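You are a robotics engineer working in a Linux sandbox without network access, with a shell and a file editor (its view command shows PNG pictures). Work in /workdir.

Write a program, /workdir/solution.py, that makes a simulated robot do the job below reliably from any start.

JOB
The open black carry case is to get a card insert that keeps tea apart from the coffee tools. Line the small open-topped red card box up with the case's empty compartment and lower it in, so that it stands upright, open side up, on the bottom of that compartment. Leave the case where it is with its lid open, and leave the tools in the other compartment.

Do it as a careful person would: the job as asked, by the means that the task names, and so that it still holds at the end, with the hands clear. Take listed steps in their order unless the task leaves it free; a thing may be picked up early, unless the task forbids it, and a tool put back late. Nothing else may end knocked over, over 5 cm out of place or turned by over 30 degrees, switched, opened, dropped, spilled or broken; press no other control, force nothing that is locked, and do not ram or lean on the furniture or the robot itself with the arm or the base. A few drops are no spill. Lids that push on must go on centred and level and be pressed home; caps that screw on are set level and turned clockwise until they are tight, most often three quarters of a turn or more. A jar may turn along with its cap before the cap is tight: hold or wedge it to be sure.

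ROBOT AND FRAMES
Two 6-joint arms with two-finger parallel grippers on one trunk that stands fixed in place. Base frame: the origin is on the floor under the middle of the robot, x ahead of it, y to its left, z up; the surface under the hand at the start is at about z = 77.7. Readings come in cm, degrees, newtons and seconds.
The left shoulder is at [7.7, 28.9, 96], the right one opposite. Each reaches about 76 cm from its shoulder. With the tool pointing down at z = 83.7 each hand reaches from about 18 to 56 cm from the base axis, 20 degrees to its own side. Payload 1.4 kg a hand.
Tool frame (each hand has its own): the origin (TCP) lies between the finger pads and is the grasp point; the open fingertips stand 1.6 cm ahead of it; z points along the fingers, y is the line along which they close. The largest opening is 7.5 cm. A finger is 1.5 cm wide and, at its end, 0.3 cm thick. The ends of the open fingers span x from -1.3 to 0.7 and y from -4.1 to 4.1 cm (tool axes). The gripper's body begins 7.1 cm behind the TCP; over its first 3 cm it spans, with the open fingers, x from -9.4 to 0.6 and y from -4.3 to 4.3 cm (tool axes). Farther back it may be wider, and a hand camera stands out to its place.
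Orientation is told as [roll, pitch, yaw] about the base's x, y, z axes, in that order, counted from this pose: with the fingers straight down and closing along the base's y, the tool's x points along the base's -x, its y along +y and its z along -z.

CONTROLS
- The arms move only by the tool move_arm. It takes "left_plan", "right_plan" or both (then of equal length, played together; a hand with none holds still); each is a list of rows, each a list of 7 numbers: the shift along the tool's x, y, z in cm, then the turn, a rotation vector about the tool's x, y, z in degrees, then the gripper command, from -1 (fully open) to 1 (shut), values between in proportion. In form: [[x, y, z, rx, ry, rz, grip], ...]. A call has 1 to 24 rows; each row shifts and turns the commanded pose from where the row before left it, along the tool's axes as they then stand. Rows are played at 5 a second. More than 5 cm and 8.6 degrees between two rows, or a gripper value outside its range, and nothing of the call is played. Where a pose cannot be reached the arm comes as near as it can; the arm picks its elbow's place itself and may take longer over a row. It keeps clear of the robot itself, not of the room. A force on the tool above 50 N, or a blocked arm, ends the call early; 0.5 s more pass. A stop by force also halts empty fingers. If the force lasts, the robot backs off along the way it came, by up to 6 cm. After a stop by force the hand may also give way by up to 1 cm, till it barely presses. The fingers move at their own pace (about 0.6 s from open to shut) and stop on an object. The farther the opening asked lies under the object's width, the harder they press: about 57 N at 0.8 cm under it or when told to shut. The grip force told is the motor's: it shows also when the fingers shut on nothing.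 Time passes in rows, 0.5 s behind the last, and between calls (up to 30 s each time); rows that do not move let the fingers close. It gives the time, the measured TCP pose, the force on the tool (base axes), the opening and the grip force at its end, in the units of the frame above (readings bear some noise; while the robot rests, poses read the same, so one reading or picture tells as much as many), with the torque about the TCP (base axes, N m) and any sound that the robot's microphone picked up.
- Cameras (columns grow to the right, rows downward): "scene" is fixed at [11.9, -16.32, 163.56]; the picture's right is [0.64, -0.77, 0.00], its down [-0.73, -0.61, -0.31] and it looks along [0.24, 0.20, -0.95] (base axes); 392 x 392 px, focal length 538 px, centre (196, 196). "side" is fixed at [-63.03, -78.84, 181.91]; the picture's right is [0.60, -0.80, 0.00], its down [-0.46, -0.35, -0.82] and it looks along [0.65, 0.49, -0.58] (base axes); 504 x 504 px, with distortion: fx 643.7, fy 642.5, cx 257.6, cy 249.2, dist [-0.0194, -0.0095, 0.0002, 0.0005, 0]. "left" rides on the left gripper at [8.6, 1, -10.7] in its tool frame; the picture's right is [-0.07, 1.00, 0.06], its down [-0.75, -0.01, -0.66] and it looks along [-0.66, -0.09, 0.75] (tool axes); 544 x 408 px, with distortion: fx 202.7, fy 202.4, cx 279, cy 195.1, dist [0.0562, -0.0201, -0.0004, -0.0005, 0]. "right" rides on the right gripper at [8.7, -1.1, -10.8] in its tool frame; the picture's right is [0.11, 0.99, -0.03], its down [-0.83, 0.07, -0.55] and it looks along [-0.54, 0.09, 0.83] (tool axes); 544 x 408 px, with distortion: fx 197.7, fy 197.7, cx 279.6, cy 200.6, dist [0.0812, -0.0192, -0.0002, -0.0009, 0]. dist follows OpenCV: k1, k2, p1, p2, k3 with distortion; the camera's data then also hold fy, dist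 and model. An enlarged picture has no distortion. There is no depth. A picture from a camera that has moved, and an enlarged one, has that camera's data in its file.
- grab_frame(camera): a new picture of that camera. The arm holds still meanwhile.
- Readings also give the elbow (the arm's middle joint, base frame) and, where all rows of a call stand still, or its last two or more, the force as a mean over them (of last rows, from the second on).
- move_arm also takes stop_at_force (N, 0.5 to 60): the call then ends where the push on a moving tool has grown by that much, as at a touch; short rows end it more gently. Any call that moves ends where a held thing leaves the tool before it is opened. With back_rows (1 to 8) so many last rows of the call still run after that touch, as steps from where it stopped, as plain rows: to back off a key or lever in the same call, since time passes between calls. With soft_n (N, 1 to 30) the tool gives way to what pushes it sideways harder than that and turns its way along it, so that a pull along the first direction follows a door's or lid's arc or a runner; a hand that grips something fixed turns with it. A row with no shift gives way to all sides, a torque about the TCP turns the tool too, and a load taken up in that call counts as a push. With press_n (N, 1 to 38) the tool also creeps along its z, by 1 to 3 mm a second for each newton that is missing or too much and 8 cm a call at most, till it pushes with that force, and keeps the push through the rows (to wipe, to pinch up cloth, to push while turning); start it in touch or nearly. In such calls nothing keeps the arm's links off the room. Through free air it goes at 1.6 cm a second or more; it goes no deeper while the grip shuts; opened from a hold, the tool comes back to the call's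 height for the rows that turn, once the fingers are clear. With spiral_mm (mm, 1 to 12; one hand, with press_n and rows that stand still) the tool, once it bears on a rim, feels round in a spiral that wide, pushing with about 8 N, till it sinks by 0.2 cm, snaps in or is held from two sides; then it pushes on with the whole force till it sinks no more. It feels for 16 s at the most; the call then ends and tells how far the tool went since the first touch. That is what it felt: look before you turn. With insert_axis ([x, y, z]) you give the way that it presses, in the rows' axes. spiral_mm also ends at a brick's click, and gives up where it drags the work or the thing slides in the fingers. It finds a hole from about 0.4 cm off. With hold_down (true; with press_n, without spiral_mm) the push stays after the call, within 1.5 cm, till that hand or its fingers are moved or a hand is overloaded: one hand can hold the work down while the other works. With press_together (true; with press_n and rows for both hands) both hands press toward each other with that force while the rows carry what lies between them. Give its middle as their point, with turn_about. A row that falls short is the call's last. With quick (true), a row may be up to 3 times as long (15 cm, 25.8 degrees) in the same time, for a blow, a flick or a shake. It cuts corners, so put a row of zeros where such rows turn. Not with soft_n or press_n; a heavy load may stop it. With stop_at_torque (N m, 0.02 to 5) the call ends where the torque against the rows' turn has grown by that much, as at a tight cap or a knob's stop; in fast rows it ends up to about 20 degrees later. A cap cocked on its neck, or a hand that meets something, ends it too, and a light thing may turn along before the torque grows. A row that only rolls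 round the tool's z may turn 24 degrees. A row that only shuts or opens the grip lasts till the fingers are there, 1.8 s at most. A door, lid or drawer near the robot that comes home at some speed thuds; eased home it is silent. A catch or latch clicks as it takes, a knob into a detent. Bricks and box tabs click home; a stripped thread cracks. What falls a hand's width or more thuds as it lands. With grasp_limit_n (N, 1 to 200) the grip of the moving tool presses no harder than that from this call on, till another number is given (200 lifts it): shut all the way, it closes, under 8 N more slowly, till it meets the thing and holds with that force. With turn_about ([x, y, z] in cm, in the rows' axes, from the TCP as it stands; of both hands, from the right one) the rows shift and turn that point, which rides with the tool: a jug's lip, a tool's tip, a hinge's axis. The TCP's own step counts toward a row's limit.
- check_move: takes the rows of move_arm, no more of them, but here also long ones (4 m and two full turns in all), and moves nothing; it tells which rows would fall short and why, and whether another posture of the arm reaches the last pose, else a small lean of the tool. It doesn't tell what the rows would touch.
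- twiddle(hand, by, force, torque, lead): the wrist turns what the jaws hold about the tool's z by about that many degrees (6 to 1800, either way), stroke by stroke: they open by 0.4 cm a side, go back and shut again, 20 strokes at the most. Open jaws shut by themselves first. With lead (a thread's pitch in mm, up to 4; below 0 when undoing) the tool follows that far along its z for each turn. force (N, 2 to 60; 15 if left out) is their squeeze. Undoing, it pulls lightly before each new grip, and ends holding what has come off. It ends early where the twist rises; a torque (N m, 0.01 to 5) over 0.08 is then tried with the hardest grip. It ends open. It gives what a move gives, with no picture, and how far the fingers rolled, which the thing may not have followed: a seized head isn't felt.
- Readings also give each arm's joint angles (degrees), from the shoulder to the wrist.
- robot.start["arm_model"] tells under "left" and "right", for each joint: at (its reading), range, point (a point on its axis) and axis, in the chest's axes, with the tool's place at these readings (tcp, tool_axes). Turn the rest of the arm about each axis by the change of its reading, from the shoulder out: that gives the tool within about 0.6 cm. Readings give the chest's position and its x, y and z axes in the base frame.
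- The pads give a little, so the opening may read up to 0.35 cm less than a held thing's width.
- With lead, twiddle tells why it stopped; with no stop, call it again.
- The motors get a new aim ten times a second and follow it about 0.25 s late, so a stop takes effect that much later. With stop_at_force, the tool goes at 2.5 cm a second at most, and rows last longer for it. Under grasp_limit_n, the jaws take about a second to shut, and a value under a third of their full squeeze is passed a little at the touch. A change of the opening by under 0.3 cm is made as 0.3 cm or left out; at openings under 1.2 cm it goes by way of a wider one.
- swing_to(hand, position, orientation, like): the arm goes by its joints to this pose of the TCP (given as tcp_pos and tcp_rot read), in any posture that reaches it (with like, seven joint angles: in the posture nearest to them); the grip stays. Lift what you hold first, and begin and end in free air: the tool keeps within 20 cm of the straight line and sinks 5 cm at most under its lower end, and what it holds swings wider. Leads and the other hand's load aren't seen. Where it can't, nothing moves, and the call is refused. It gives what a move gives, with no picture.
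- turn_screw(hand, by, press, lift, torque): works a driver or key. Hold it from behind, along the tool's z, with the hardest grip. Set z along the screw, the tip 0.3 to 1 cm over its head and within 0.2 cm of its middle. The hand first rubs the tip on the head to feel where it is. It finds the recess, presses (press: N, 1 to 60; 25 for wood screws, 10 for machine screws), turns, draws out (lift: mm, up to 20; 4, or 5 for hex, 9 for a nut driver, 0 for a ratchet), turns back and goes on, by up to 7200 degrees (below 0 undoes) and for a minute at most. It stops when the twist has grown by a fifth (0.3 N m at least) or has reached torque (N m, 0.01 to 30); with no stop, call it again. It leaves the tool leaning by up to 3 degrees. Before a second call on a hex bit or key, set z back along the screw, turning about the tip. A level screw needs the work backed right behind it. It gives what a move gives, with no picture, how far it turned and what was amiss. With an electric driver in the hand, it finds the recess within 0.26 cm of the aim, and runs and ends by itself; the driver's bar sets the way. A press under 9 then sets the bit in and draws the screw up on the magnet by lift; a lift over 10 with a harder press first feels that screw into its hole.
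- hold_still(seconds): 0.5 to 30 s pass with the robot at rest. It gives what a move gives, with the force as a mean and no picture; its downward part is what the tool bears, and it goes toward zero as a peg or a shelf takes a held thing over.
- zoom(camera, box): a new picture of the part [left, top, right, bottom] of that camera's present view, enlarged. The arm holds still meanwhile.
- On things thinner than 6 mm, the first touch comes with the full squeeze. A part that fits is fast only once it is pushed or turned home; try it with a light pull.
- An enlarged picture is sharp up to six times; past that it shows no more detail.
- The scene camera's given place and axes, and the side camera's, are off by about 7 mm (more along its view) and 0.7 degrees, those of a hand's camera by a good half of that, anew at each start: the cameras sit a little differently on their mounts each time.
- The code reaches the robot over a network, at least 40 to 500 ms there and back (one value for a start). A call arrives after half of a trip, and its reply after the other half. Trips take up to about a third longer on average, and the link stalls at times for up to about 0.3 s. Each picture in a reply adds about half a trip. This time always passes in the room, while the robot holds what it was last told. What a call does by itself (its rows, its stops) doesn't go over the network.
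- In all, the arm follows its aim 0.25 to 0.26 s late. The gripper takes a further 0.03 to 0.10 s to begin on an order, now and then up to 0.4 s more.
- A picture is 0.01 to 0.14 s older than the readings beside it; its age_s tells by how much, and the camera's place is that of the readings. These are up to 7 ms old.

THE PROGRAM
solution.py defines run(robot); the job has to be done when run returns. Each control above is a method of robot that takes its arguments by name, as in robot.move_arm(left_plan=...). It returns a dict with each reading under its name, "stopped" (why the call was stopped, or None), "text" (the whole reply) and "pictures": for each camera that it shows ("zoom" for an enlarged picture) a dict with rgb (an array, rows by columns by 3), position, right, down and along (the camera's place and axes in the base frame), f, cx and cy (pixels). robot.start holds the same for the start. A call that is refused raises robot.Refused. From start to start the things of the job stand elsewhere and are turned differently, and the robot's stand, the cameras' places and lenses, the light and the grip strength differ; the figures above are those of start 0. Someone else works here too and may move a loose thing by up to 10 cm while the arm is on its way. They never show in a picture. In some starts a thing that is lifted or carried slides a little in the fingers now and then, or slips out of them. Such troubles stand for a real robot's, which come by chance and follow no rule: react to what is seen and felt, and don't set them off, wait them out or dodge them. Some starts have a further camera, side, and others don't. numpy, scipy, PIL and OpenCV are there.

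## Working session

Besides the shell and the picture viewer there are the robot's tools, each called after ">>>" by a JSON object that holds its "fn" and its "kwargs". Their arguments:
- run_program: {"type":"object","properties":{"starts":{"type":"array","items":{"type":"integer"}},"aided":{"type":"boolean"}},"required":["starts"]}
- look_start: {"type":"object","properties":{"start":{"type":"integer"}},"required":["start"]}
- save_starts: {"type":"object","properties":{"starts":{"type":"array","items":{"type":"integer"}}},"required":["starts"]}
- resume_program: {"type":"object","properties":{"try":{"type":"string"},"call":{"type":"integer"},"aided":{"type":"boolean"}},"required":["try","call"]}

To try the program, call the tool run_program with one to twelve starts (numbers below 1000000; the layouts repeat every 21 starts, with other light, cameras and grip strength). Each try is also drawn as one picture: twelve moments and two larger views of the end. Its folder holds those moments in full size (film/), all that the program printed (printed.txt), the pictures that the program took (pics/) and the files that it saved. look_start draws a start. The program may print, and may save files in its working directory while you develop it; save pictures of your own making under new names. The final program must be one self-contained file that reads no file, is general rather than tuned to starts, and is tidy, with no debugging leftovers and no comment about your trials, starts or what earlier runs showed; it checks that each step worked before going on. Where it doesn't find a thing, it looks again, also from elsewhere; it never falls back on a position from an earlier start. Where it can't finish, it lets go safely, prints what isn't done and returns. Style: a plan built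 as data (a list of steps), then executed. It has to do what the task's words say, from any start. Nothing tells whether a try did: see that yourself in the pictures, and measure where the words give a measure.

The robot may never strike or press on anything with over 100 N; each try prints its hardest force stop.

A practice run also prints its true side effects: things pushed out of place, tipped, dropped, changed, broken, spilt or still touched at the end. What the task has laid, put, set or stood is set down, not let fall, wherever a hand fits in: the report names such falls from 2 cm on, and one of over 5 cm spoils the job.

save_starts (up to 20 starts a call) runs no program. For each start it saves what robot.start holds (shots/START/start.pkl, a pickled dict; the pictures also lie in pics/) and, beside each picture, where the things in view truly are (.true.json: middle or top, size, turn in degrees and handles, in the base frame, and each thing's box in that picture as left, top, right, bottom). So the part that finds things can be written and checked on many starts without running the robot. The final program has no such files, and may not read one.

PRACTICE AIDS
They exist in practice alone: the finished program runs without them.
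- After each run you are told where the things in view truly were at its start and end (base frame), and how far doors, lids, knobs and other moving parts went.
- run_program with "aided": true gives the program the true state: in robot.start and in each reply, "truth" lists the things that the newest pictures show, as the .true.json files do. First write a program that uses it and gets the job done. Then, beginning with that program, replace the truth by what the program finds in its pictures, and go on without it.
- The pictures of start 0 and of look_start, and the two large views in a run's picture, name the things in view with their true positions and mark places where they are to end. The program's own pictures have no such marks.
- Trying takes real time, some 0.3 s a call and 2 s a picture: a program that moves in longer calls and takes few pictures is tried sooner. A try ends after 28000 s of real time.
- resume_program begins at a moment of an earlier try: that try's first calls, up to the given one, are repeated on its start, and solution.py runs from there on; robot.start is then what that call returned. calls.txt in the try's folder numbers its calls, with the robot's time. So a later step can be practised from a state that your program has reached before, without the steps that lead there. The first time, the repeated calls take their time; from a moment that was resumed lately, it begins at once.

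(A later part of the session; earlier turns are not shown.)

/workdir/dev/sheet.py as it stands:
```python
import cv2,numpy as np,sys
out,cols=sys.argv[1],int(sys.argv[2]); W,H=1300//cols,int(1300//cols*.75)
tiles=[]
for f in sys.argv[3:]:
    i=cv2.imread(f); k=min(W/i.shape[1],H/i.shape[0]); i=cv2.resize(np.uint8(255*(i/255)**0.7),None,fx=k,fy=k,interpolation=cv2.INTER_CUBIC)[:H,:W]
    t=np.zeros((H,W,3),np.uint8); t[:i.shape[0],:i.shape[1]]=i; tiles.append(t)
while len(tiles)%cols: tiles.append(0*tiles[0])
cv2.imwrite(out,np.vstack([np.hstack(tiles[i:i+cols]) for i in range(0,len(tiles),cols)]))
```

View /workdir/dev/ends_034.png

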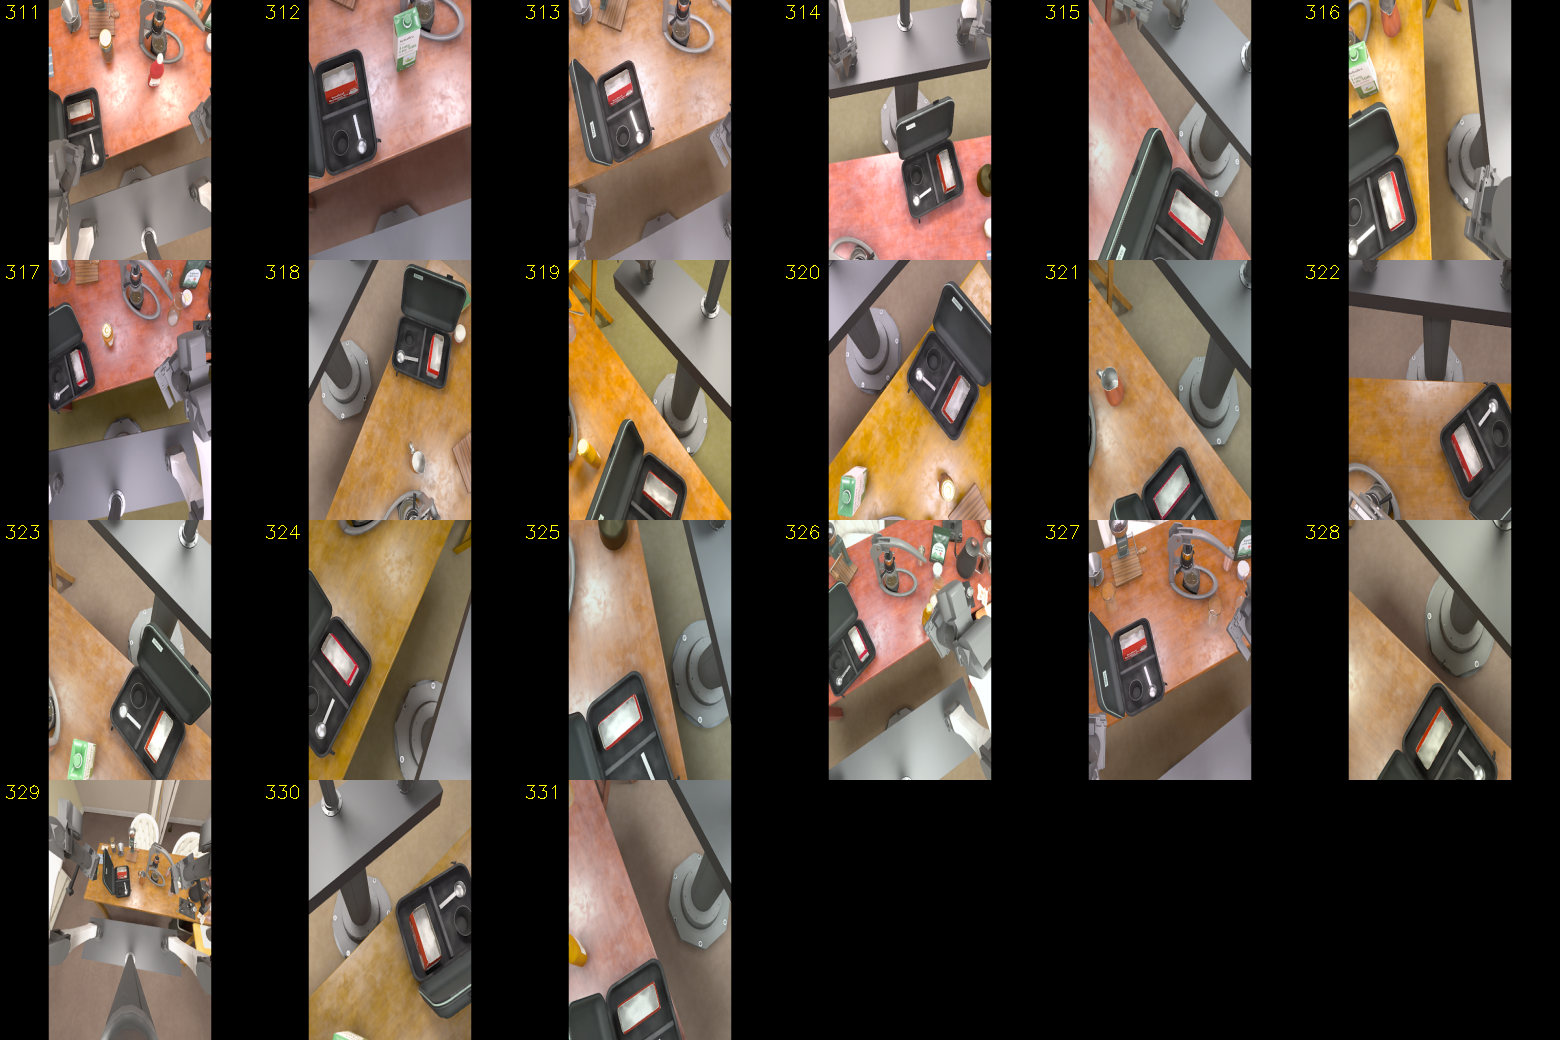

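View /workdir/dev/moved_034.png

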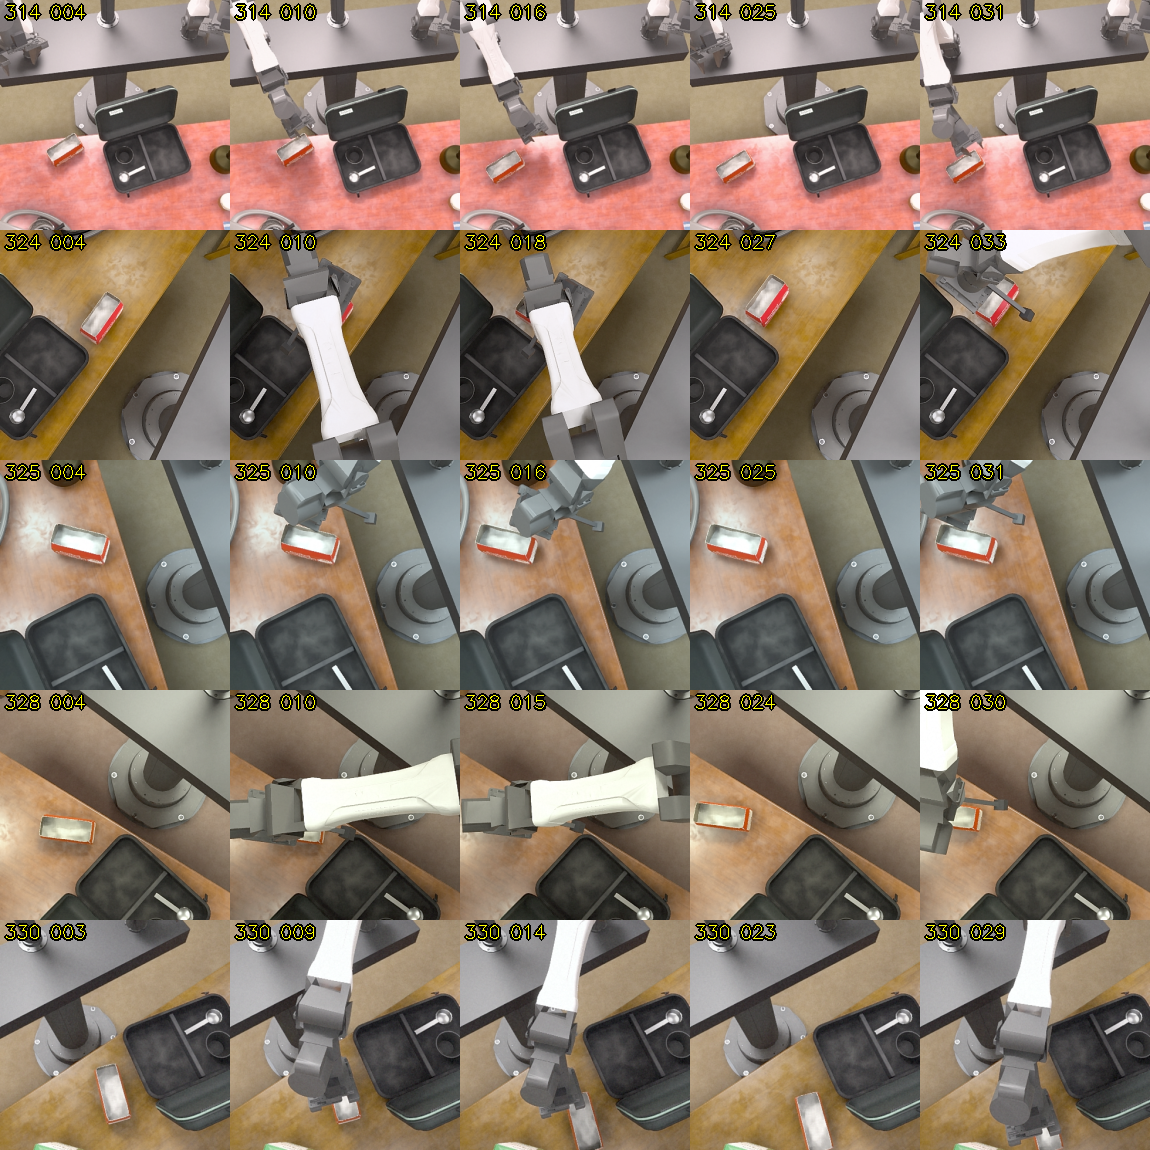

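View /workdir/dev/s326.png

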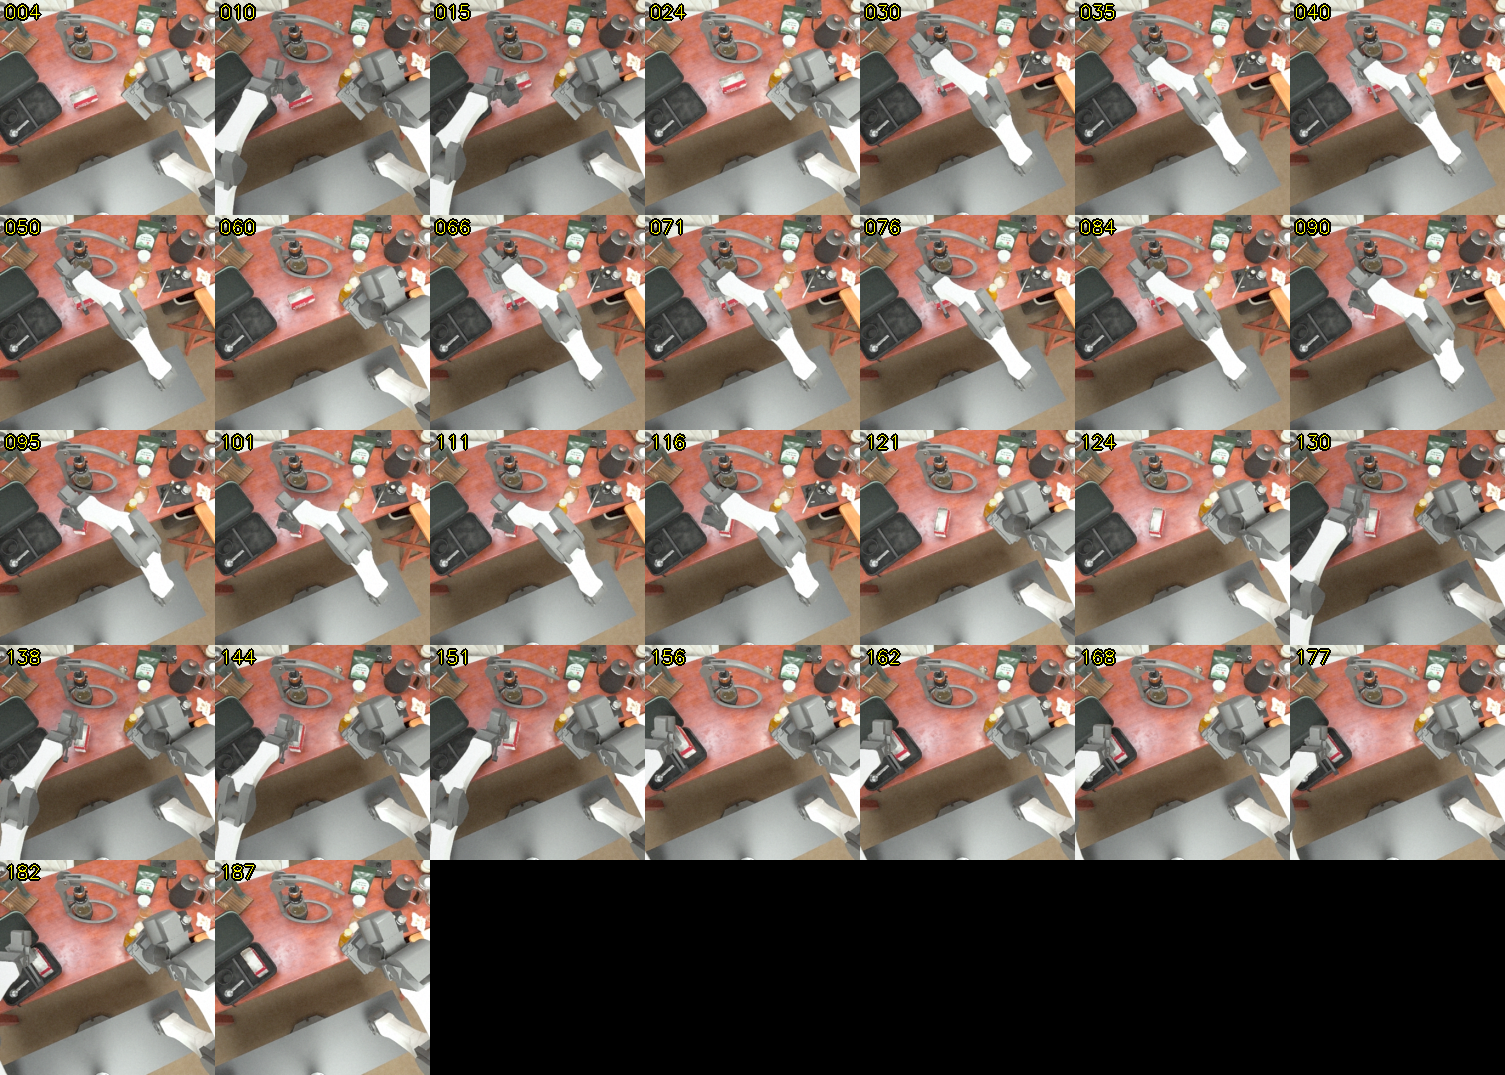

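>>> {"fn": "run_program", "kwargs": {"starts": [400,401,402,403,404,405,406,407,408,409,410,411], "aided": false}}

```text
start 400: the program ran to its end; ended at 287 s after 170 calls; force stops 0; side effects: none; picture: runs/035_start400/film.png
truly, at the start (base frame, cm): tea box middle [41.4, -10.3, 74.9], turned -77.0 degrees; carry case right compartment top [52.9, 19.2, 71.9], turned -162.0 degrees; lid middle [63.0, -13.7, 90.5], turned -169.0 degrees; carry case middle [60.0, 21.4, 73.6], turned -162.0 degrees; steel milk jug middle [52.0, -34.8, 76.8], turned -77.0 degrees; case lid middle [64.7, 6.6, 85.3], turned to 105.0 degrees (shut 0.0, open 105.0); long life milk carton middle [63.0, -13.7, 80.9], turned -169.0 degrees; dosing funnel middle [68.4, 20.5, 73.4], turned -160.0 degrees; coffee scoop middle [65.6, 27.2, 72.9], turned -155.0 degrees; zip slider middle [67.3, 35.3, 75.5], slid to 22.31 (shut 0.0, open 22.3); dial middle [66.3, 40.0, 75.7], turned to 0.0 degrees (shut 0.0, open 355.0); press lever middle [69.7, -32.8, 94.8], turned to -0.0 degrees (shut 0.0, open 110.0); kitchen timer middle [66.3, 40.0, 72.8], turned -135.0 degrees
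truly, at the end (base frame, cm): tea box middle [53.2, 19.3, 75.7], turned -71.0 degrees; carry case right compartment top [52.9, 19.2, 71.9], turned -162.0 degrees; steel milk jug middle [52.0, -34.8, 76.8], turned -77.0 degrees; lid middle [63.0, -13.7, 90.5], turned -169.0 degrees
truly, parts that move: case lid turns from 0 (shut) to 105 (open) degrees: 105 at the start, 105 to 105 on the way, 105 at the end; zip slider slides from 0 (shut) to 223 (open) mm: 223.1 at the start, 223.1 to 223.1 on the way, 223.1 at the end; dial turns from 0 (shut) to 355 (open) degrees: 0 at the start, 0 to 0 on the way, 0 at the end; press lever turns from 0 (shut) to 110 (open) degrees: -0 at the start, -0 to -0 on the way, -0 at the end; press piston slides from -1 (shut) to 83 (open) mm: -0 at the start, -0 to -0 on the way, -0 at the end; mill crank turns from 0 (shut) to 360 (open) degrees: -0 at the start, -0 to -0 on the way, -0 at the end
Could not line the fingers up with the wall: the box is not where it was.
Could not carry the box over: stopped in row 7 (left hand): the held thing left the tool; the commanded pose is now the measured one.
Could not carry the box over: stopped in row 6 (left hand): the held thing left the tool; the commanded pose is now the measured one.
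Could not get a firm hold: the box has slid in the fingers.
The box stands upright in the empty compartment.
Done.

start 401: the program ran to its end; ended at 89 s after 67 calls; force stops 0; side effects: none; picture: runs/035_start401/film.png
truly, at the start (base frame, cm): tea box middle [43.3, -8.3, 74.5], turned 103.0 degrees; carry case right compartment top [45.3, 19.0, 71.5], turned -75.0 degrees; lid middle [56.4, -0.4, 80.2], turned 15.0 degrees; zip slider middle [30.0, 33.9, 75.0], slid to 21.98 (shut 0.0, open 22.0); carry case middle [43.4, 26.2, 73.2], turned -75.0 degrees; orange marmalade jar middle [56.4, -0.4, 75.6], turned 15.0 degrees; coffee scoop middle [37.9, 31.9, 72.5], turned -67.0 degrees; case lid middle [58.2, 30.2, 84.7], turned to 105.0 degrees (shut 0.0, open 105.0); dosing funnel middle [44.6, 34.4, 73.1], turned -72.0 degrees; press lever middle [69.4, -25.7, 94.1], turned to -0.0 degrees (shut 0.0, open 110.0); press piston middle [73.3, -20.1, 87.0], slid to -0.0 (shut -0.1, open 8.1); brew cylinder middle [73.1, -20.4, 85.7], turned -125.0 degrees; filter basket middle [72.7, -18.0, 81.8], turned 107.0 degrees; cut glass bowl middle [71.7, -20.7, 74.4], turned -86.0 degrees; glass carafe middle [59.4, -43.5, 78.8], turned -35.0 degrees; lever espresso press middle [70.8, -23.7, 83.7], turned -126.0 degrees
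truly, at the end (base frame, cm): tea box middle [45.7, 19.0, 75.2], turned -165.0 degrees; carry case right compartment top [45.3, 19.0, 71.5], turned -75.0 degrees; zip slider middle [30.0, 33.9, 75.0], slid to 21.98 (shut 0.0, open 22.0); case lid middle [58.2, 30.2, 84.7], turned to 105.0 degrees (shut 0.0, open 105.0); coffee scoop middle [37.9, 31.9, 72.5], turned -67.0 degrees; dosing funnel middle [44.6, 34.4, 73.1], turned -72.0 degrees; carry case middle [43.4, 26.2, 73.2], turned -75.0 degrees; press lever middle [69.4, -25.7, 94.1], turned to -0.0 degrees (shut 0.0, open 110.0)
truly, parts that move: zip slider slides from 0 (shut) to 220 (open) mm: 219.8 at the start, 219.8 to 219.8 on the way, 219.8 at the end; case lid turns from 0 (shut) to 105 (open) degrees: 105 at the start, 105 to 105 on the way, 105 at the end; press lever turns from 0 (shut) to 110 (open) degrees: -0 at the start, -0 to -0 on the way, -0 at the end; press piston slides from -1 (shut) to 81 (open) mm: -0 at the start, -0 to -0 on the way, -0 at the end; mill crank turns from 0 (shut) to 360 (open) degrees: -0 at the start, -0 to -0 on the way, -0 at the end
The box stands upright in the empty compartment.
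Done.

start 402: the program ran to its end; ended at 115 s after 63 calls; force stops 0; side effects: none; picture: runs/035_start402/film.png
truly, at the start (base frame, cm): tea box middle [48.9, -4.9, 75.0], turned -80.0 degrees; carry case right compartment top [60.9, 27.6, 72.1], turned 18.0 degrees; dosing funnel middle [45.6, 26.0, 73.6], turned 21.0 degrees; zip slider middle [46.9, 11.4, 75.6], slid to 22.03 (shut 0.0, open 22.0); coffee scoop middle [48.4, 19.4, 73.0], turned 26.0 degrees; case lid middle [49.0, 39.8, 85.3], turned to 105.0 degrees (shut 0.0, open 105.0); carry case middle [53.9, 25.2, 73.7], turned 18.0 degrees; long spoon middle [47.7, -58.0, 71.9], turned -85.0 degrees; glass carafe middle [63.7, -47.8, 79.4], turned -68.0 degrees; tamping mat middle [53.2, -66.6, 71.4], turned -98.0 degrees; coffee tamper middle [54.8, -68.7, 73.6], turned -87.0 degrees; coffee leveller middle [52.1, -72.3, 73.5], turned -87.0 degrees; cream pot lid middle [70.4, -55.1, 74.9], turned -123.0 degrees; cream pot middle [70.4, -55.1, 73.2], turned -123.0 degrees; press lever middle [74.5, -28.5, 94.7], turned to -0.0 degrees (shut 0.0, open 110.0); used tissue middle [48.6, -81.7, 72.1], its own corners [[55.1, -81.9, 71.6], [48.4, -77.1, 72.1], [42.3, -81.2, 71.4], [48.8, -86.0, 72.5]], 70% lying open
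truly, at the end (base frame, cm): tea box middle [60.6, 27.4, 75.8], turned -73.0 degrees; carry case right compartment top [60.9, 27.6, 72.1], turned 18.0 degrees; case lid middle [49.0, 39.8, 85.3], turned to 105.0 degrees (shut 0.0, open 105.0); dosing funnel middle [45.6, 26.0, 73.6], turned 21.0 degrees; coffee scoop middle [48.4, 19.4, 73.0], turned 26.0 degrees
truly, parts that move: zip slider slides from 0 (shut) to 220 (open) mm: 220.3 at the start, 220.3 to 220.3 on the way, 220.3 at the end; case lid turns from 0 (shut) to 105 (open) degrees: 105 at the start, 105 to 105 on the way, 105 at the end; press lever turns from 0 (shut) to 110 (open) degrees: -0 at the start, -0 to -0 on the way, -0 at the end; press piston slides from -1 (shut) to 82 (open) mm: -0 at the start, -0 to -0 on the way, -0 at the end; dial turns from 0 (shut) to 355 (open) degrees: 0 at the start, 0 to 0 on the way, 0 at the end
The box stands upright in the empty compartment.
Done.

start 403: the program ran to its end; ended at 334 s after 197 calls; force stops 0; side effects: none; picture: runs/035_start403/film.png
truly, at the start (base frame, cm): tea box middle [41.1, -20.8, 75.5], turned -60.0 degrees; carry case right compartment top [50.0, 14.7, 72.5], turned -166.0 degrees; golden syrup bottle flip lid middle [61.9, -13.0, 88.1], turned to -0.0 degrees (shut 0.0, open 150.0); case lid middle [60.9, 1.4, 85.8], turned to 105.0 degrees (shut 0.0, open 105.0); press lever middle [64.3, -35.4, 95.3], turned to -0.0 degrees (shut 0.0, open 110.0); golden syrup bottle middle [61.9, -13.0, 79.7], turned 98.0 degrees; carry case middle [57.3, 16.4, 74.2], turned -166.0 degrees; press piston middle [66.9, -29.0, 88.2], slid to -0.0 (shut -0.1, open 8.2); brew cylinder middle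 [66.7, -29.3, 86.9], turned -111.0 degrees; filter basket middle [65.8, -27.0, 82.9], turned 120.0 degrees; lever espresso press middle [65.3, -33.1, 84.9], turned -112.0 degrees; glass carafe middle [42.1, -53.7, 80.0], turned -94.0 degrees; cut glass bowl middle [65.2, -31.6, 75.5], turned -83.0 degrees; dosing funnel middle [65.5, 15.0, 74.2], turned -164.0 degrees; rubber cup pad middle [65.8, -32.1, 72.6], turned -111.0 degrees; coffee scoop middle [63.3, 21.9, 73.6], turned -159.0 degrees
truly, at the end (base frame, cm): tea box middle [50.4, 14.7, 76.3], turned -76.0 degrees; carry case right compartment top [50.0, 14.7, 72.5], turned -166.0 degrees; press lever middle [64.3, -35.4, 95.3], turned to -0.0 degrees (shut 0.0, open 110.0); golden syrup bottle flip lid middle [61.9, -13.0, 88.1], turned to -0.0 degrees (shut 0.0, open 150.0); glass carafe middle [42.1, -53.7, 80.0], turned -94.0 degrees
truly, parts that move: golden syrup bottle flip lid turns from 0 (shut) to 150 (open) degrees: -0 at the start, -0 to -0 on the way, -0 at the end; case lid turns from 0 (shut) to 105 (open) degrees: 105 at the start, 105 to 105 on the way, 105 at the end; press lever turns from 0 (shut) to 110 (open) degrees: -0 at the start, -0 to -0 on the way, -0 at the end; press piston slides from -1 (shut) to 82 (open) mm: -0 at the start, -0 to -0 on the way, -0 at the end; mill crank turns from 0 (shut) to 360 (open) degrees: -0 at the start, -0 to -0 on the way, -0 at the end; zip slider slides from 0 (shut) to 222 (open) mm: 222.1 at the start, 222.1 to 222.1 on the way, 222.1 at the end; dial turns from 0 (shut) to 355 (open) degrees: 0 at the start, 0 to 0 on the way, 0 at the end
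Could not line the fingers up with the wall: the box is not where it was.
Could not lift the box: stopped in row 6 (left hand): the held thing left the tool; the commanded pose is now the measured one.
Could not lift the box: stopped in row 5 (left hand): the held thing left the tool; the commanded pose is now the measured one.
Could not carry the box over: stopped in row 7 (left hand): the held thing left the tool; the commanded pose is now the measured one.
Could not carry the box over: stopped in row 10 (left hand): the held thing left the tool; the commanded pose is now the measured one.
The box stands upright in the empty compartment.
Done.

start 404: the program ran to its end; ended at 90 s after 65 calls; force stops 0; side effects: none; picture: runs/035_start404/film.png
truly, at the start (base frame, cm): tea box middle [55.1, -3.7, 74.4], turned -165.0 degrees; carry case right compartment top [60.4, 21.5, 71.4], turned 13.0 degrees; case lid middle [49.8, 34.7, 84.6], turned to 105.0 degrees (shut 0.0, open 105.0); dosing funnel middle [45.2, 21.3, 73.1], turned 16.0 degrees; lid middle [52.0, -27.3, 89.7], turned -44.0 degrees; zip slider middle [45.1, 6.7, 74.9], slid to 21.91 (shut 0.0, open 21.9); coffee scoop middle [47.3, 14.5, 72.5], turned 21.0 degrees; long life milk carton middle [52.0, -27.3, 80.3], turned -44.0 degrees; carry case middle [53.3, 19.8, 73.1], turned 13.0 degrees; dial middle [66.3, 41.3, 75.2], turned to 0.0 degrees (shut 0.0, open 355.0); kitchen timer middle [66.3, 41.3, 72.3], turned -111.0 degrees; press lever middle [71.4, -31.1, 93.9], turned to -0.0 degrees (shut 0.0, open 110.0); press piston middle [74.3, -24.8, 86.8], slid to -0.0 (shut -0.1, open 8.1); brew cylinder middle [74.1, -25.1, 85.6], turned -115.0 degrees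; filter basket middle [73.3, -22.8, 81.7], turned 117.0 degrees
truly, at the end (base frame, cm): tea box middle [60.3, 21.2, 75.1], turned -78.0 degrees; carry case right compartment top [60.4, 21.5, 71.4], turned 13.0 degrees; lid middle [52.0, -27.3, 89.7], turned -44.0 degrees; case lid middle [49.8, 34.7, 84.6], turned to 105.0 degrees (shut 0.0, open 105.0); long life milk carton middle [52.0, -27.3, 80.3], turned -44.0 degrees; dosing funnel middle [45.2, 21.3, 73.1], turned 16.0 degrees
truly, parts that move: case lid turns from 0 (shut) to 105 (open) degrees: 105 at the start, 105 to 105 on the way, 105 at the end; zip slider slides from 0 (shut) to 219 (open) mm: 219.1 at the start, 219.1 to 219.1 on the way, 219.1 at the end; dial turns from 0 (shut) to 355 (open) degrees: 0 at the start, 0 to 0 on the way, 0 at the end; press lever turns from 0 (shut) to 110 (open) degrees: -0 at the start, -0 to -0 on the way, -0 at the end; press piston slides from -1 (shut) to 81 (open) mm: -0 at the start, -0 to -0 on the way, -0 at the end; mill crank turns from 0 (shut) to 360 (open) degrees: -0 at the start, -0 to -0 on the way, -0 at the end
The box stands upright in the empty compartment.
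Done.

start 405: the program ran to its end; ended at 87 s after 66 calls; force stops 0; side effects: none; picture: runs/035_start405/film.png
truly, at the start (base frame, cm): tea box middle [42.1, -4.6, 73.6], turned -40.0 degrees; carry case right compartment top [54.5, 14.0, 70.7], turned -99.0 degrees; zip slider middle [46.8, 33.5, 74.2], slid to 21.59 (shut 0.0, open 21.6); steel milk jug middle [53.6, -23.0, 74.9], turned -74.0 degrees; carry case middle [55.6, 21.2, 72.4], turned -99.0 degrees; coffee scoop middle [53.1, 28.6, 71.7], turned -92.0 degrees; lid middle [44.8, 46.8, 79.2], turned -98.0 degrees; dosing funnel middle [60.0, 28.0, 72.2], turned -97.0 degrees; press lever middle [68.5, -27.9, 92.9], turned to -0.0 degrees (shut 0.0, open 110.0); case lid middle [70.5, 18.8, 83.7], turned to 105.0 degrees (shut 0.0, open 105.0); orange marmalade jar middle [44.8, 46.8, 74.8], turned -98.0 degrees; press piston middle [71.4, -21.8, 85.9], slid to -0.0 (shut -0.1, open 8.0); brew cylinder middle [71.3, -22.1, 84.7], turned -116.0 degrees; filter basket middle [70.5, -19.8, 80.8], turned 116.0 degrees
truly, at the end (base frame, cm): tea box middle [55.0, 14.0, 74.4], turned -9.0 degrees; carry case right compartment top [54.5, 14.0, 70.7], turned -99.0 degrees; lid middle [44.8, 46.8, 79.2], turned -98.0 degrees; zip slider middle [46.8, 33.5, 74.2], slid to 21.59 (shut 0.0, open 21.6)
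truly, parts that move: zip slider slides from 0 (shut) to 216 (open) mm: 215.9 at the start, 215.9 to 215.9 on the way, 215.9 at the end; press lever turns from 0 (shut) to 110 (open) degrees: -0 at the start, -0 to -0 on the way, -0 at the end; case lid turns from 0 (shut) to 105 (open) degrees: 105 at the start, 105 to 105 on the way, 105 at the end; press piston slides from -1 (shut) to 80 (open) mm: -0 at the start, -0 to -0 on the way, -0 at the end; mill crank turns from 0 (shut) to 360 (open) degrees: -0 at the start, -0 to -0 on the way, -0 at the end; dial turns from 0 (shut) to 355 (open) degrees: 0 at the start, 0 to 0 on the way, 0 at the end
The box stands upright in the empty compartment.
Done.

start 406: the program ran to its end; ended at 87 s after 64 calls; force stops 0; side effects: none; picture: runs/035_start406/film.png
truly, at the start (base frame, cm): tea box middle [45.0, -12.6, 74.4], turned 73.0 degrees; carry case right compartment top [51.8, 15.5, 71.5], turned -52.0 degrees; zip slider middle [32.0, 23.3, 75.0], slid to 21.9 (shut 0.0, open 21.9); coffee scoop middle [40.0, 24.5, 72.6], turned -45.0 degrees; carry case middle [47.3, 21.3, 73.1], turned -52.0 degrees; dosing funnel middle [45.3, 29.3, 73.1], turned -50.0 degrees; case lid middle [59.4, 30.6, 84.6], turned to 105.0 degrees (shut 0.0, open 105.0); press lever middle [65.8, -23.6, 94.0], turned to -0.0 degrees (shut 0.0, open 110.0); glass carafe middle [48.2, -40.2, 78.8], turned -111.0 degrees; press piston middle [68.6, -17.3, 86.9], slid to -0.0 (shut -0.1, open 8.1); brew cylinder middle [68.4, -17.6, 85.6], turned -114.0 degrees; filter basket middle [67.6, -15.4, 81.7], turned 118.0 degrees; washing-up liquid middle [70.5, 39.7, 81.4], turned -61.0 degrees; mill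 crank middle [78.1, 9.8, 85.5], turned to -0.0 degrees (shut 0.0, open 360.0); lever espresso press middle [66.9, -21.4, 83.7], turned -114.0 degrees; cut glass bowl middle [67.7, -17.4, 74.3], turned -86.0 degrees
truly, at the end (base frame, cm): tea box middle [51.7, 15.5, 75.2], turned -143.0 degrees; carry case right compartment top [51.8, 15.5, 71.5], turned -52.0 degrees; zip slider middle [32.0, 23.3, 75.0], slid to 21.9 (shut 0.0, open 21.9); coffee scoop middle [40.0, 24.5, 72.6], turned -45.0 degrees; glass carafe middle [48.2, -40.2, 78.8], turned -111.0 degrees; case lid middle [59.4, 30.6, 84.6], turned to 105.0 degrees (shut 0.0, open 105.0); press lever middle [65.8, -23.6, 94.0], turned to -0.0 degrees (shut 0.0, open 110.0); dosing funnel middle [45.3, 29.3, 73.1], turned -50.0 degrees
truly, parts that move: zip slider slides from 0 (shut) to 219 (open) mm: 219 at the start, 219 to 219 on the way, 219 at the end; case lid turns from 0 (shut) to 105 (open) degrees: 105 at the start, 105 to 105 on the way, 105 at the end; press lever turns from 0 (shut) to 110 (open) degrees: -0 at the start, -0 to -0 on the way, -0 at the end; press piston slides from -1 (shut) to 81 (open) mm: -0 at the start, -0 to -0 on the way, -0 at the end; mill crank turns from 0 (shut) to 360 (open) degrees: -0 at the start, -0 to -0 on the way, -0 at the end
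The box stands upright in the empty compartment.
Done.

start 407: the program ran to its end; ended at 266 s after 182 calls; force stops 0; side effects: none; picture: runs/035_start407/film.png
truly, at the start (base frame, cm): tea box middle [39.5, -13.2, 84.0], turned -61.0 degrees; zip slider middle [55.4, 18.4, 84.6], slid to 24.88 (shut 0.0, open 25.0); glass carafe middle [49.4, -52.3, 88.9], turned -70.0 degrees; case lid middle [62.2, 2.3, 88.5], turned to -0.0 degrees (shut 0.0, open 105.0); carry case middle [62.2, 2.3, 82.5], turned -112.0 degrees; press lever middle [71.0, -26.4, 106.2], turned to -0.0 degrees (shut 0.0, open 110.0); press piston middle [73.9, -19.1, 98.2], slid to -0.0 (shut -0.1, open 9.3); brew cylinder middle [73.7, -19.5, 96.8], turned -112.0 degrees; filter basket middle [72.7, -17.0, 92.3], turned 120.0 degrees
truly, at the end (base frame, cm): tea box middle [39.5, -13.2, 84.0], turned -61.0 degrees; zip slider middle [55.4, 18.4, 84.6], slid to 24.88 (shut 0.0, open 25.0); glass carafe middle [49.4, -52.3, 88.9], turned -70.0 degrees; steel milk jug middle [39.5, 57.1, 85.9], turned -64.0 degrees; press lever middle [71.0, -26.4, 106.2], turned to -0.0 degrees (shut 0.0, open 110.0)
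truly, parts that move: zip slider slides from 0 (shut) to 250 (open) mm: 248.8 at the start, 248.8 to 248.8 on the way, 248.8 at the end; case lid turns from 0 (shut) to 105 (open) degrees: -0 at the start, -0 to -0 on the way, -0 at the end; press lever turns from 0 (shut) to 110 (open) degrees: -0 at the start, -0 to -0 on the way, -0 at the end; press piston slides from -1 (shut) to 93 (open) mm: -0 at the start, -0 to -0 on the way, -0 at the end
Could not find the case: it shows from nowhere.
Could not find the case: it shows from nowhere.
Could not find the case: it shows from nowhere.
Could not find the case: it shows from nowhere.
Could not find the case: it shows from nowhere.
Could not find the case: it shows from nowhere.
Could not find the case: it shows from nowhere.
Could not find the case: it shows from nowhere.
Could not find the case: it shows from nowhere.
Could not find the case: it shows from nowhere.
Could not find the case: it shows from nowhere.
Could not find the case: it shows from nowhere.
Not done: the box has not been set down in the empty compartment.

start 408: the program ran to its end; ended at 104 s after 66 calls; force stops 0; side effects: none; picture: runs/035_start408/film.png
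truly, at the start (base frame, cm): tea box middle [42.6, -12.7, 71.9], turned -97.0 degrees; carry case right compartment top [50.4, 2.7, 69.0], turned -101.0 degrees; zip slider middle [43.4, 22.2, 72.4], slid to 21.39 (shut 0.0, open 21.4); coffee scoop middle [49.4, 17.1, 70.0], turned -93.0 degrees; carry case middle [51.8, 9.8, 70.6], turned -101.0 degrees; dosing funnel middle [56.3, 16.4, 70.6], turned -98.0 degrees; press lever middle [61.5, -41.0, 91.0], turned to -0.0 degrees (shut 0.0, open 110.0); press piston middle [65.3, -35.5, 84.1], slid to -0.0 (shut -0.1, open 7.9); brew cylinder middle [65.1, -35.8, 82.9], turned -125.0 degrees; case lid middle [66.4, 7.0, 81.8], turned to 105.0 degrees (shut 0.0, open 105.0); filter basket middle [64.7, -33.5, 79.0], turned 107.0 degrees; lever espresso press middle [62.9, -39.1, 80.9], turned -125.0 degrees; steel milk jug middle [48.9, 41.8, 73.3], turned 82.0 degrees; cut glass bowl middle [64.5, -35.4, 71.8], turned -97.0 degrees; glass carafe middle [42.1, -53.9, 76.2], turned -65.0 degrees; rubber cup pad middle [64.9, -36.1, 69.0], turned -125.0 degrees
truly, at the end (base frame, cm): tea box middle [50.3, 2.9, 72.6], turned -10.0 degrees; carry case right compartment top [50.4, 2.7, 69.0], turned -101.0 degrees; press lever middle [61.5, -41.0, 91.0], turned to -0.0 degrees (shut 0.0, open 110.0); zip slider middle [43.4, 22.2, 72.4], slid to 21.39 (shut 0.0, open 21.4)
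truly, parts that move: zip slider slides from 0 (shut) to 214 (open) mm: 213.9 at the start, 213.9 to 213.9 on the way, 213.9 at the end; press lever turns from 0 (shut) to 110 (open) degrees: -0 at the start, -0 to -0 on the way, -0 at the end; press piston slides from -1 (shut) to 79 (open) mm: -0 at the start, -0 to -0 on the way, -0 at the end; case lid turns from 0 (shut) to 105 (open) degrees: 105 at the start, 105 to 105 on the way, 105 at the end; mill crank turns from 0 (shut) to 360 (open) degrees: -0 at the start, -0 to -0 on the way, -0 at the end; dial turns from 0 (shut) to 355 (open) degrees: 0 at the start, 0 to 0 on the way, 0 at the end
The box stands upright in the empty compartment.
Done.

start 409: the program ran to its end; ended at 131 s after 81 calls; force stops 0; side effects: none; picture: runs/035_start409/film.png
truly, at the start (base frame, cm): tea box middle [44.8, -19.9, 80.9], turned 147.0 degrees; carry case right compartment top [53.3, 2.7, 77.7], turned -82.0 degrees; zip slider middle [38.7, 20.7, 81.5], slid to 23.86 (shut 0.0, open 23.9); cast iron weight middle [42.8, -43.7, 84.1], turned 116.0 degrees; coffee scoop middle [46.9, 17.5, 78.9], turned -74.0 degrees; carry case middle [52.1, 10.6, 79.5], turned -82.0 degrees; dosing funnel middle [54.5, 19.3, 79.6], turned -79.0 degrees; press lever middle [68.4, -38.3, 102.2], turned to -0.0 degrees (shut 0.0, open 110.0); golden syrup bottle flip lid middle [41.3, 43.1, 93.7], turned to -0.0 degrees (shut 0.0, open 150.0); press piston middle [72.1, -31.7, 94.5], slid to -0.0 (shut -0.1, open 8.8); glass carafe middle [50.4, -58.3, 85.7], turned -48.0 degrees; filter basket middle [71.2, -29.5, 88.9], turned 112.0 degrees; brew cylinder middle [71.9, -32.1, 93.2], turned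 -119.0 degrees; golden syrup bottle middle [41.3, 43.0, 85.1], turned 147.0 degrees; case lid middle [68.6, 13.0, 92.0], turned to 105.0 degrees (shut 0.0, open 105.0); cut glass bowl middle [71.1, -31.8, 80.8], turned -92.0 degrees
truly, at the end (base frame, cm): tea box middle [53.4, 3.0, 81.7], turned -171.0 degrees; carry case right compartment top [53.3, 2.7, 77.7], turned -82.0 degrees; golden syrup bottle flip lid middle [41.3, 43.1, 93.7], turned to -0.0 degrees (shut 0.0, open 150.0); zip slider middle [38.7, 20.7, 81.5], slid to 23.86 (shut 0.0, open 23.9); golden syrup bottle middle [41.3, 43.0, 85.1], turned 147.0 degrees; cast iron weight middle [42.8, -43.7, 84.1], turned 116.0 degrees; coffee scoop middle [46.9, 17.5, 78.9], turned -74.0 degrees; dosing funnel middle [54.5, 19.3, 79.6], turned -79.0 degrees; press lever middle [68.4, -38.3, 102.2], turned to -0.0 degrees (shut 0.0, open 110.0)
truly, parts that move: zip slider slides from 0 (shut) to 239 (open) mm: 238.6 at the start, 238.6 to 238.6 on the way, 238.6 at the end; press lever turns from 0 (shut) to 110 (open) degrees: -0 at the start, -0 to -0 on the way, -0 at the end; golden syrup bottle flip lid turns from 0 (shut) to 150 (open) degrees: -0 at the start, -0 to -0 on the way, -0 at the end; press piston slides from -1 (shut) to 88 (open) mm: -0 at the start, -0 to -0 on the way, -0 at the end; case lid turns from 0 (shut) to 105 (open) degrees: 105 at the start, 105 to 105 on the way, 105 at the end; mill crank turns from 0 (shut) to 360 (open) degrees: -0 at the start, -0 to -0 on the way, -0 at the end; dial turns from 0 (shut) to 355 (open) degrees: 0 at the start, 0 to 0 on the way, 0 at the end
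Could not line the fingers up with the wall: the box is not where it was.
The box stands upright in the empty compartment.
Done.

start 410: the program ran to its end; ended at 107 s after 60 calls; force stops 0; side effects: none; picture: runs/035_start410/film.png
truly, at the start (base frame, cm): tea box middle [49.0, -11.8, 75.8], turned -89.0 degrees; carry case right compartment top [54.2, 9.4, 72.8], turned -75.0 degrees; zip slider middle [38.5, 24.7, 76.4], slid to 22.54 (shut 0.0, open 22.5); coffee scoop middle [46.6, 22.6, 73.9], turned -67.0 degrees; carry case middle [52.2, 16.7, 74.5], turned -75.0 degrees; dosing funnel middle [53.5, 25.1, 74.4], turned -72.0 degrees; golden syrup bottle flip lid middle [47.0, -36.4, 88.1], turned to -0.0 degrees (shut 0.0, open 150.0); golden syrup bottle middle [47.0, -36.4, 79.8], turned -153.0 degrees; case lid middle [67.4, 20.8, 86.3], turned to 105.0 degrees (shut 0.0, open 105.0); glass carafe middle [54.4, -46.2, 80.3], turned -143.0 degrees; tamping mat middle [49.5, -65.8, 72.2], turned -100.0 degrees; coffee tamper middle [51.0, -67.1, 74.3], turned -90.0 degrees; long spoon middle [49.7, -60.1, 72.6], turned -50.0 degrees; coffee leveller middle [48.2, -71.5, 74.2], turned -90.0 degrees
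truly, at the end (base frame, cm): tea box middle [54.2, 9.6, 76.6], turned 15.0 degrees; carry case right compartment top [54.2, 9.4, 72.8], turned -75.0 degrees; golden syrup bottle flip lid middle [47.0, -36.4, 88.1], turned to -0.0 degrees (shut 0.0, open 150.0); zip slider middle [38.5, 24.7, 76.4], slid to 22.54 (shut 0.0, open 22.5); golden syrup bottle middle [47.0, -36.4, 79.8], turned -153.0 degrees; coffee scoop middle [46.6, 22.6, 73.9], turned -67.0 degrees
truly, parts that move: zip slider slides from 0 (shut) to 225 (open) mm: 225.4 at the start, 225.4 to 225.4 on the way, 225.4 at the end; golden syrup bottle flip lid turns from 0 (shut) to 150 (open) degrees: -0 at the start, -0 to -0 on the way, -0 at the end; case lid turns from 0 (shut) to 105 (open) degrees: 105 at the start, 105 to 105 on the way, 105 at the end; press piston slides from -1 (shut) to 84 (open) mm: -0 at the start, -0 to -0 on the way, -0 at the end; press lever turns from 0 (shut) to 110 (open) degrees: -0 at the start, -0 to -0 on the way, -0 at the end; mill crank turns from 0 (shut) to 360 (open) degrees: -0 at the start, -0 to -0 on the way, -0 at the end
The box stands upright in the empty compartment.
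Done.

start 411: the program ran to its end; ended at 103 s after 70 calls; force stops 0; side effects: none; picture: runs/035_start411/film.png
truly, at the start (base frame, cm): tea box middle [51.6, -14.4, 76.5], turned -115.0 degrees; carry case right compartment top [61.0, 7.2, 73.5], turned -5.0 degrees; zip slider middle [41.2, -2.1, 77.0], slid to 22.51 (shut 0.0, open 22.5); coffee scoop middle [46.0, 4.7, 74.6], turned 2.0 degrees; dosing funnel middle [46.0, 12.0, 75.1], turned -3.0 degrees; case lid middle [54.9, 23.6, 86.9], turned to 105.0 degrees (shut 0.0, open 105.0); glass carafe middle [50.2, -54.1, 81.0], turned -142.0 degrees; carry case middle [53.4, 7.9, 75.2], turned -5.0 degrees; tumbler middle [52.9, -37.0, 77.3], turned 168.0 degrees; tamping mat middle [42.7, -71.9, 72.8], turned -106.0 degrees; coffee tamper middle [44.1, -73.4, 75.2], turned -96.0 degrees; long spoon middle [43.5, -66.1, 73.3], turned -56.0 degrees; coffee leveller middle [40.7, -77.8, 74.7], turned -96.0 degrees; cream pot lid middle [61.8, -62.8, 76.4], turned -131.0 degrees
truly, at the end (base frame, cm): tea box middle [61.6, 7.0, 77.2], turned -95.0 degrees; carry case right compartment top [61.0, 7.2, 73.5], turned -5.0 degrees; case lid middle [54.9, 23.6, 86.9], turned to 105.0 degrees (shut 0.0, open 105.0); tumbler middle [52.9, -37.0, 77.3], turned 168.0 degrees; dosing funnel middle [46.0, 12.0, 75.1], turned -3.0 degrees
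truly, parts that move: zip slider slides from 0 (shut) to 225 (open) mm: 225.1 at the start, 225.1 to 225.1 on the way, 225.1 at the end; case lid turns from 0 (shut) to 105 (open) degrees: 105 at the start, 105 to 105 on the way, 105 at the end; press piston slides from -1 (shut) to 83 (open) mm: -0 at the start, -0 to -0 on the way, -0 at the end; mill crank turns from 0 (shut) to 360 (open) degrees: -0 at the start, -0 to -0 on the way, -0 at the end; press lever turns from 0 (shut) to 110 (open) degrees: -0 at the start, -0 to -0 on the way, -0 at the end
The box stands upright in the empty compartment.
Done.
```

```bash
cd /workdir && d=runs/034_start330/pics; python dev/sheet.py dev/s330.png 5 $(ls $d/*_scene.png | tail -5) $(ls $d/*_left.png | tail -5) $(ls $d/*_right.png | tail -5); md5sum solution.py
```

```text
bb6a2a26e21c2d6284fe366846b8e050  solution.py
```

View /workdir/dev/s330.png

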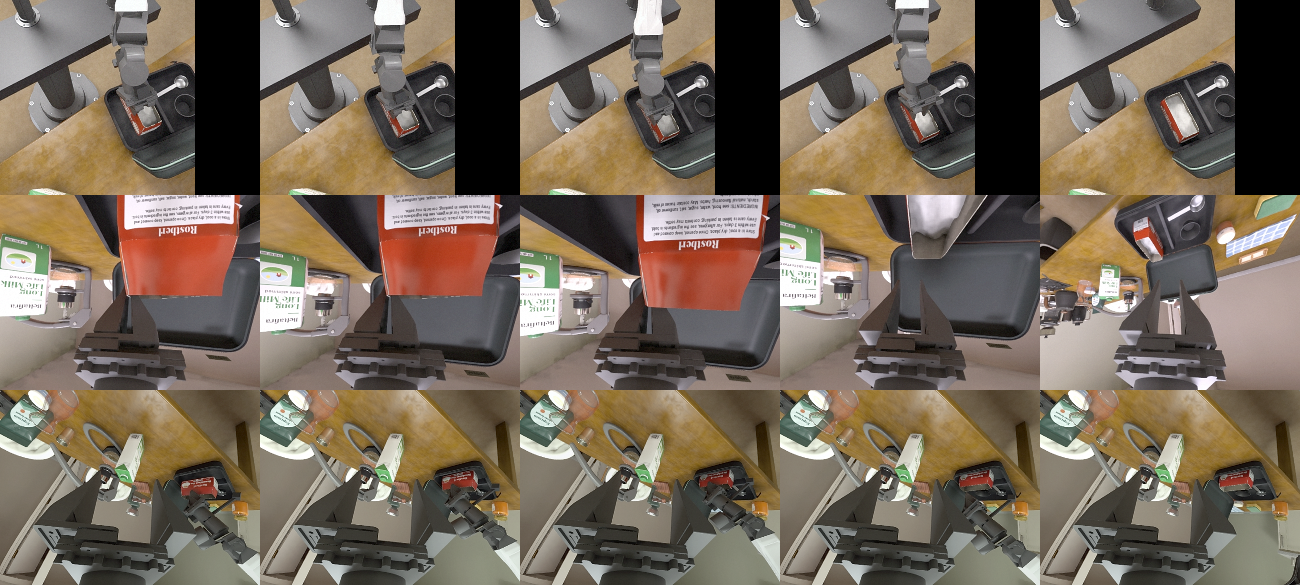

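```bash
cd /workdir && d=runs/035_start407/pics; ls $d | head -14 | tr '\n' ' '; e=$(ls -d runs/*_start113 | head -1)/pics; echo $e; python dev/sheet.py dev/s407.png 3 $d/000_scene.png $d/000_left.png $d/000_right.png $(ls $d/*_scene.png | sed -n 2p) $(ls $d/*_left.png | sed -n 2p) $(ls $d/*_right.png | sed -n 2p) $e/000_scene.png $e/000_left.png $e/000_right.png; ls shots | sort -n | tr '\n' ' '
```

```text
000_left.json 000_left.png 000_right.json 000_right.png 000_scene.json 000_scene.png 000_side.json 000_side.png 003_scene.json 003_scene.png 004_left.json 004_left.png 005_right.json 005_right.png runs/019_start113/pics
```

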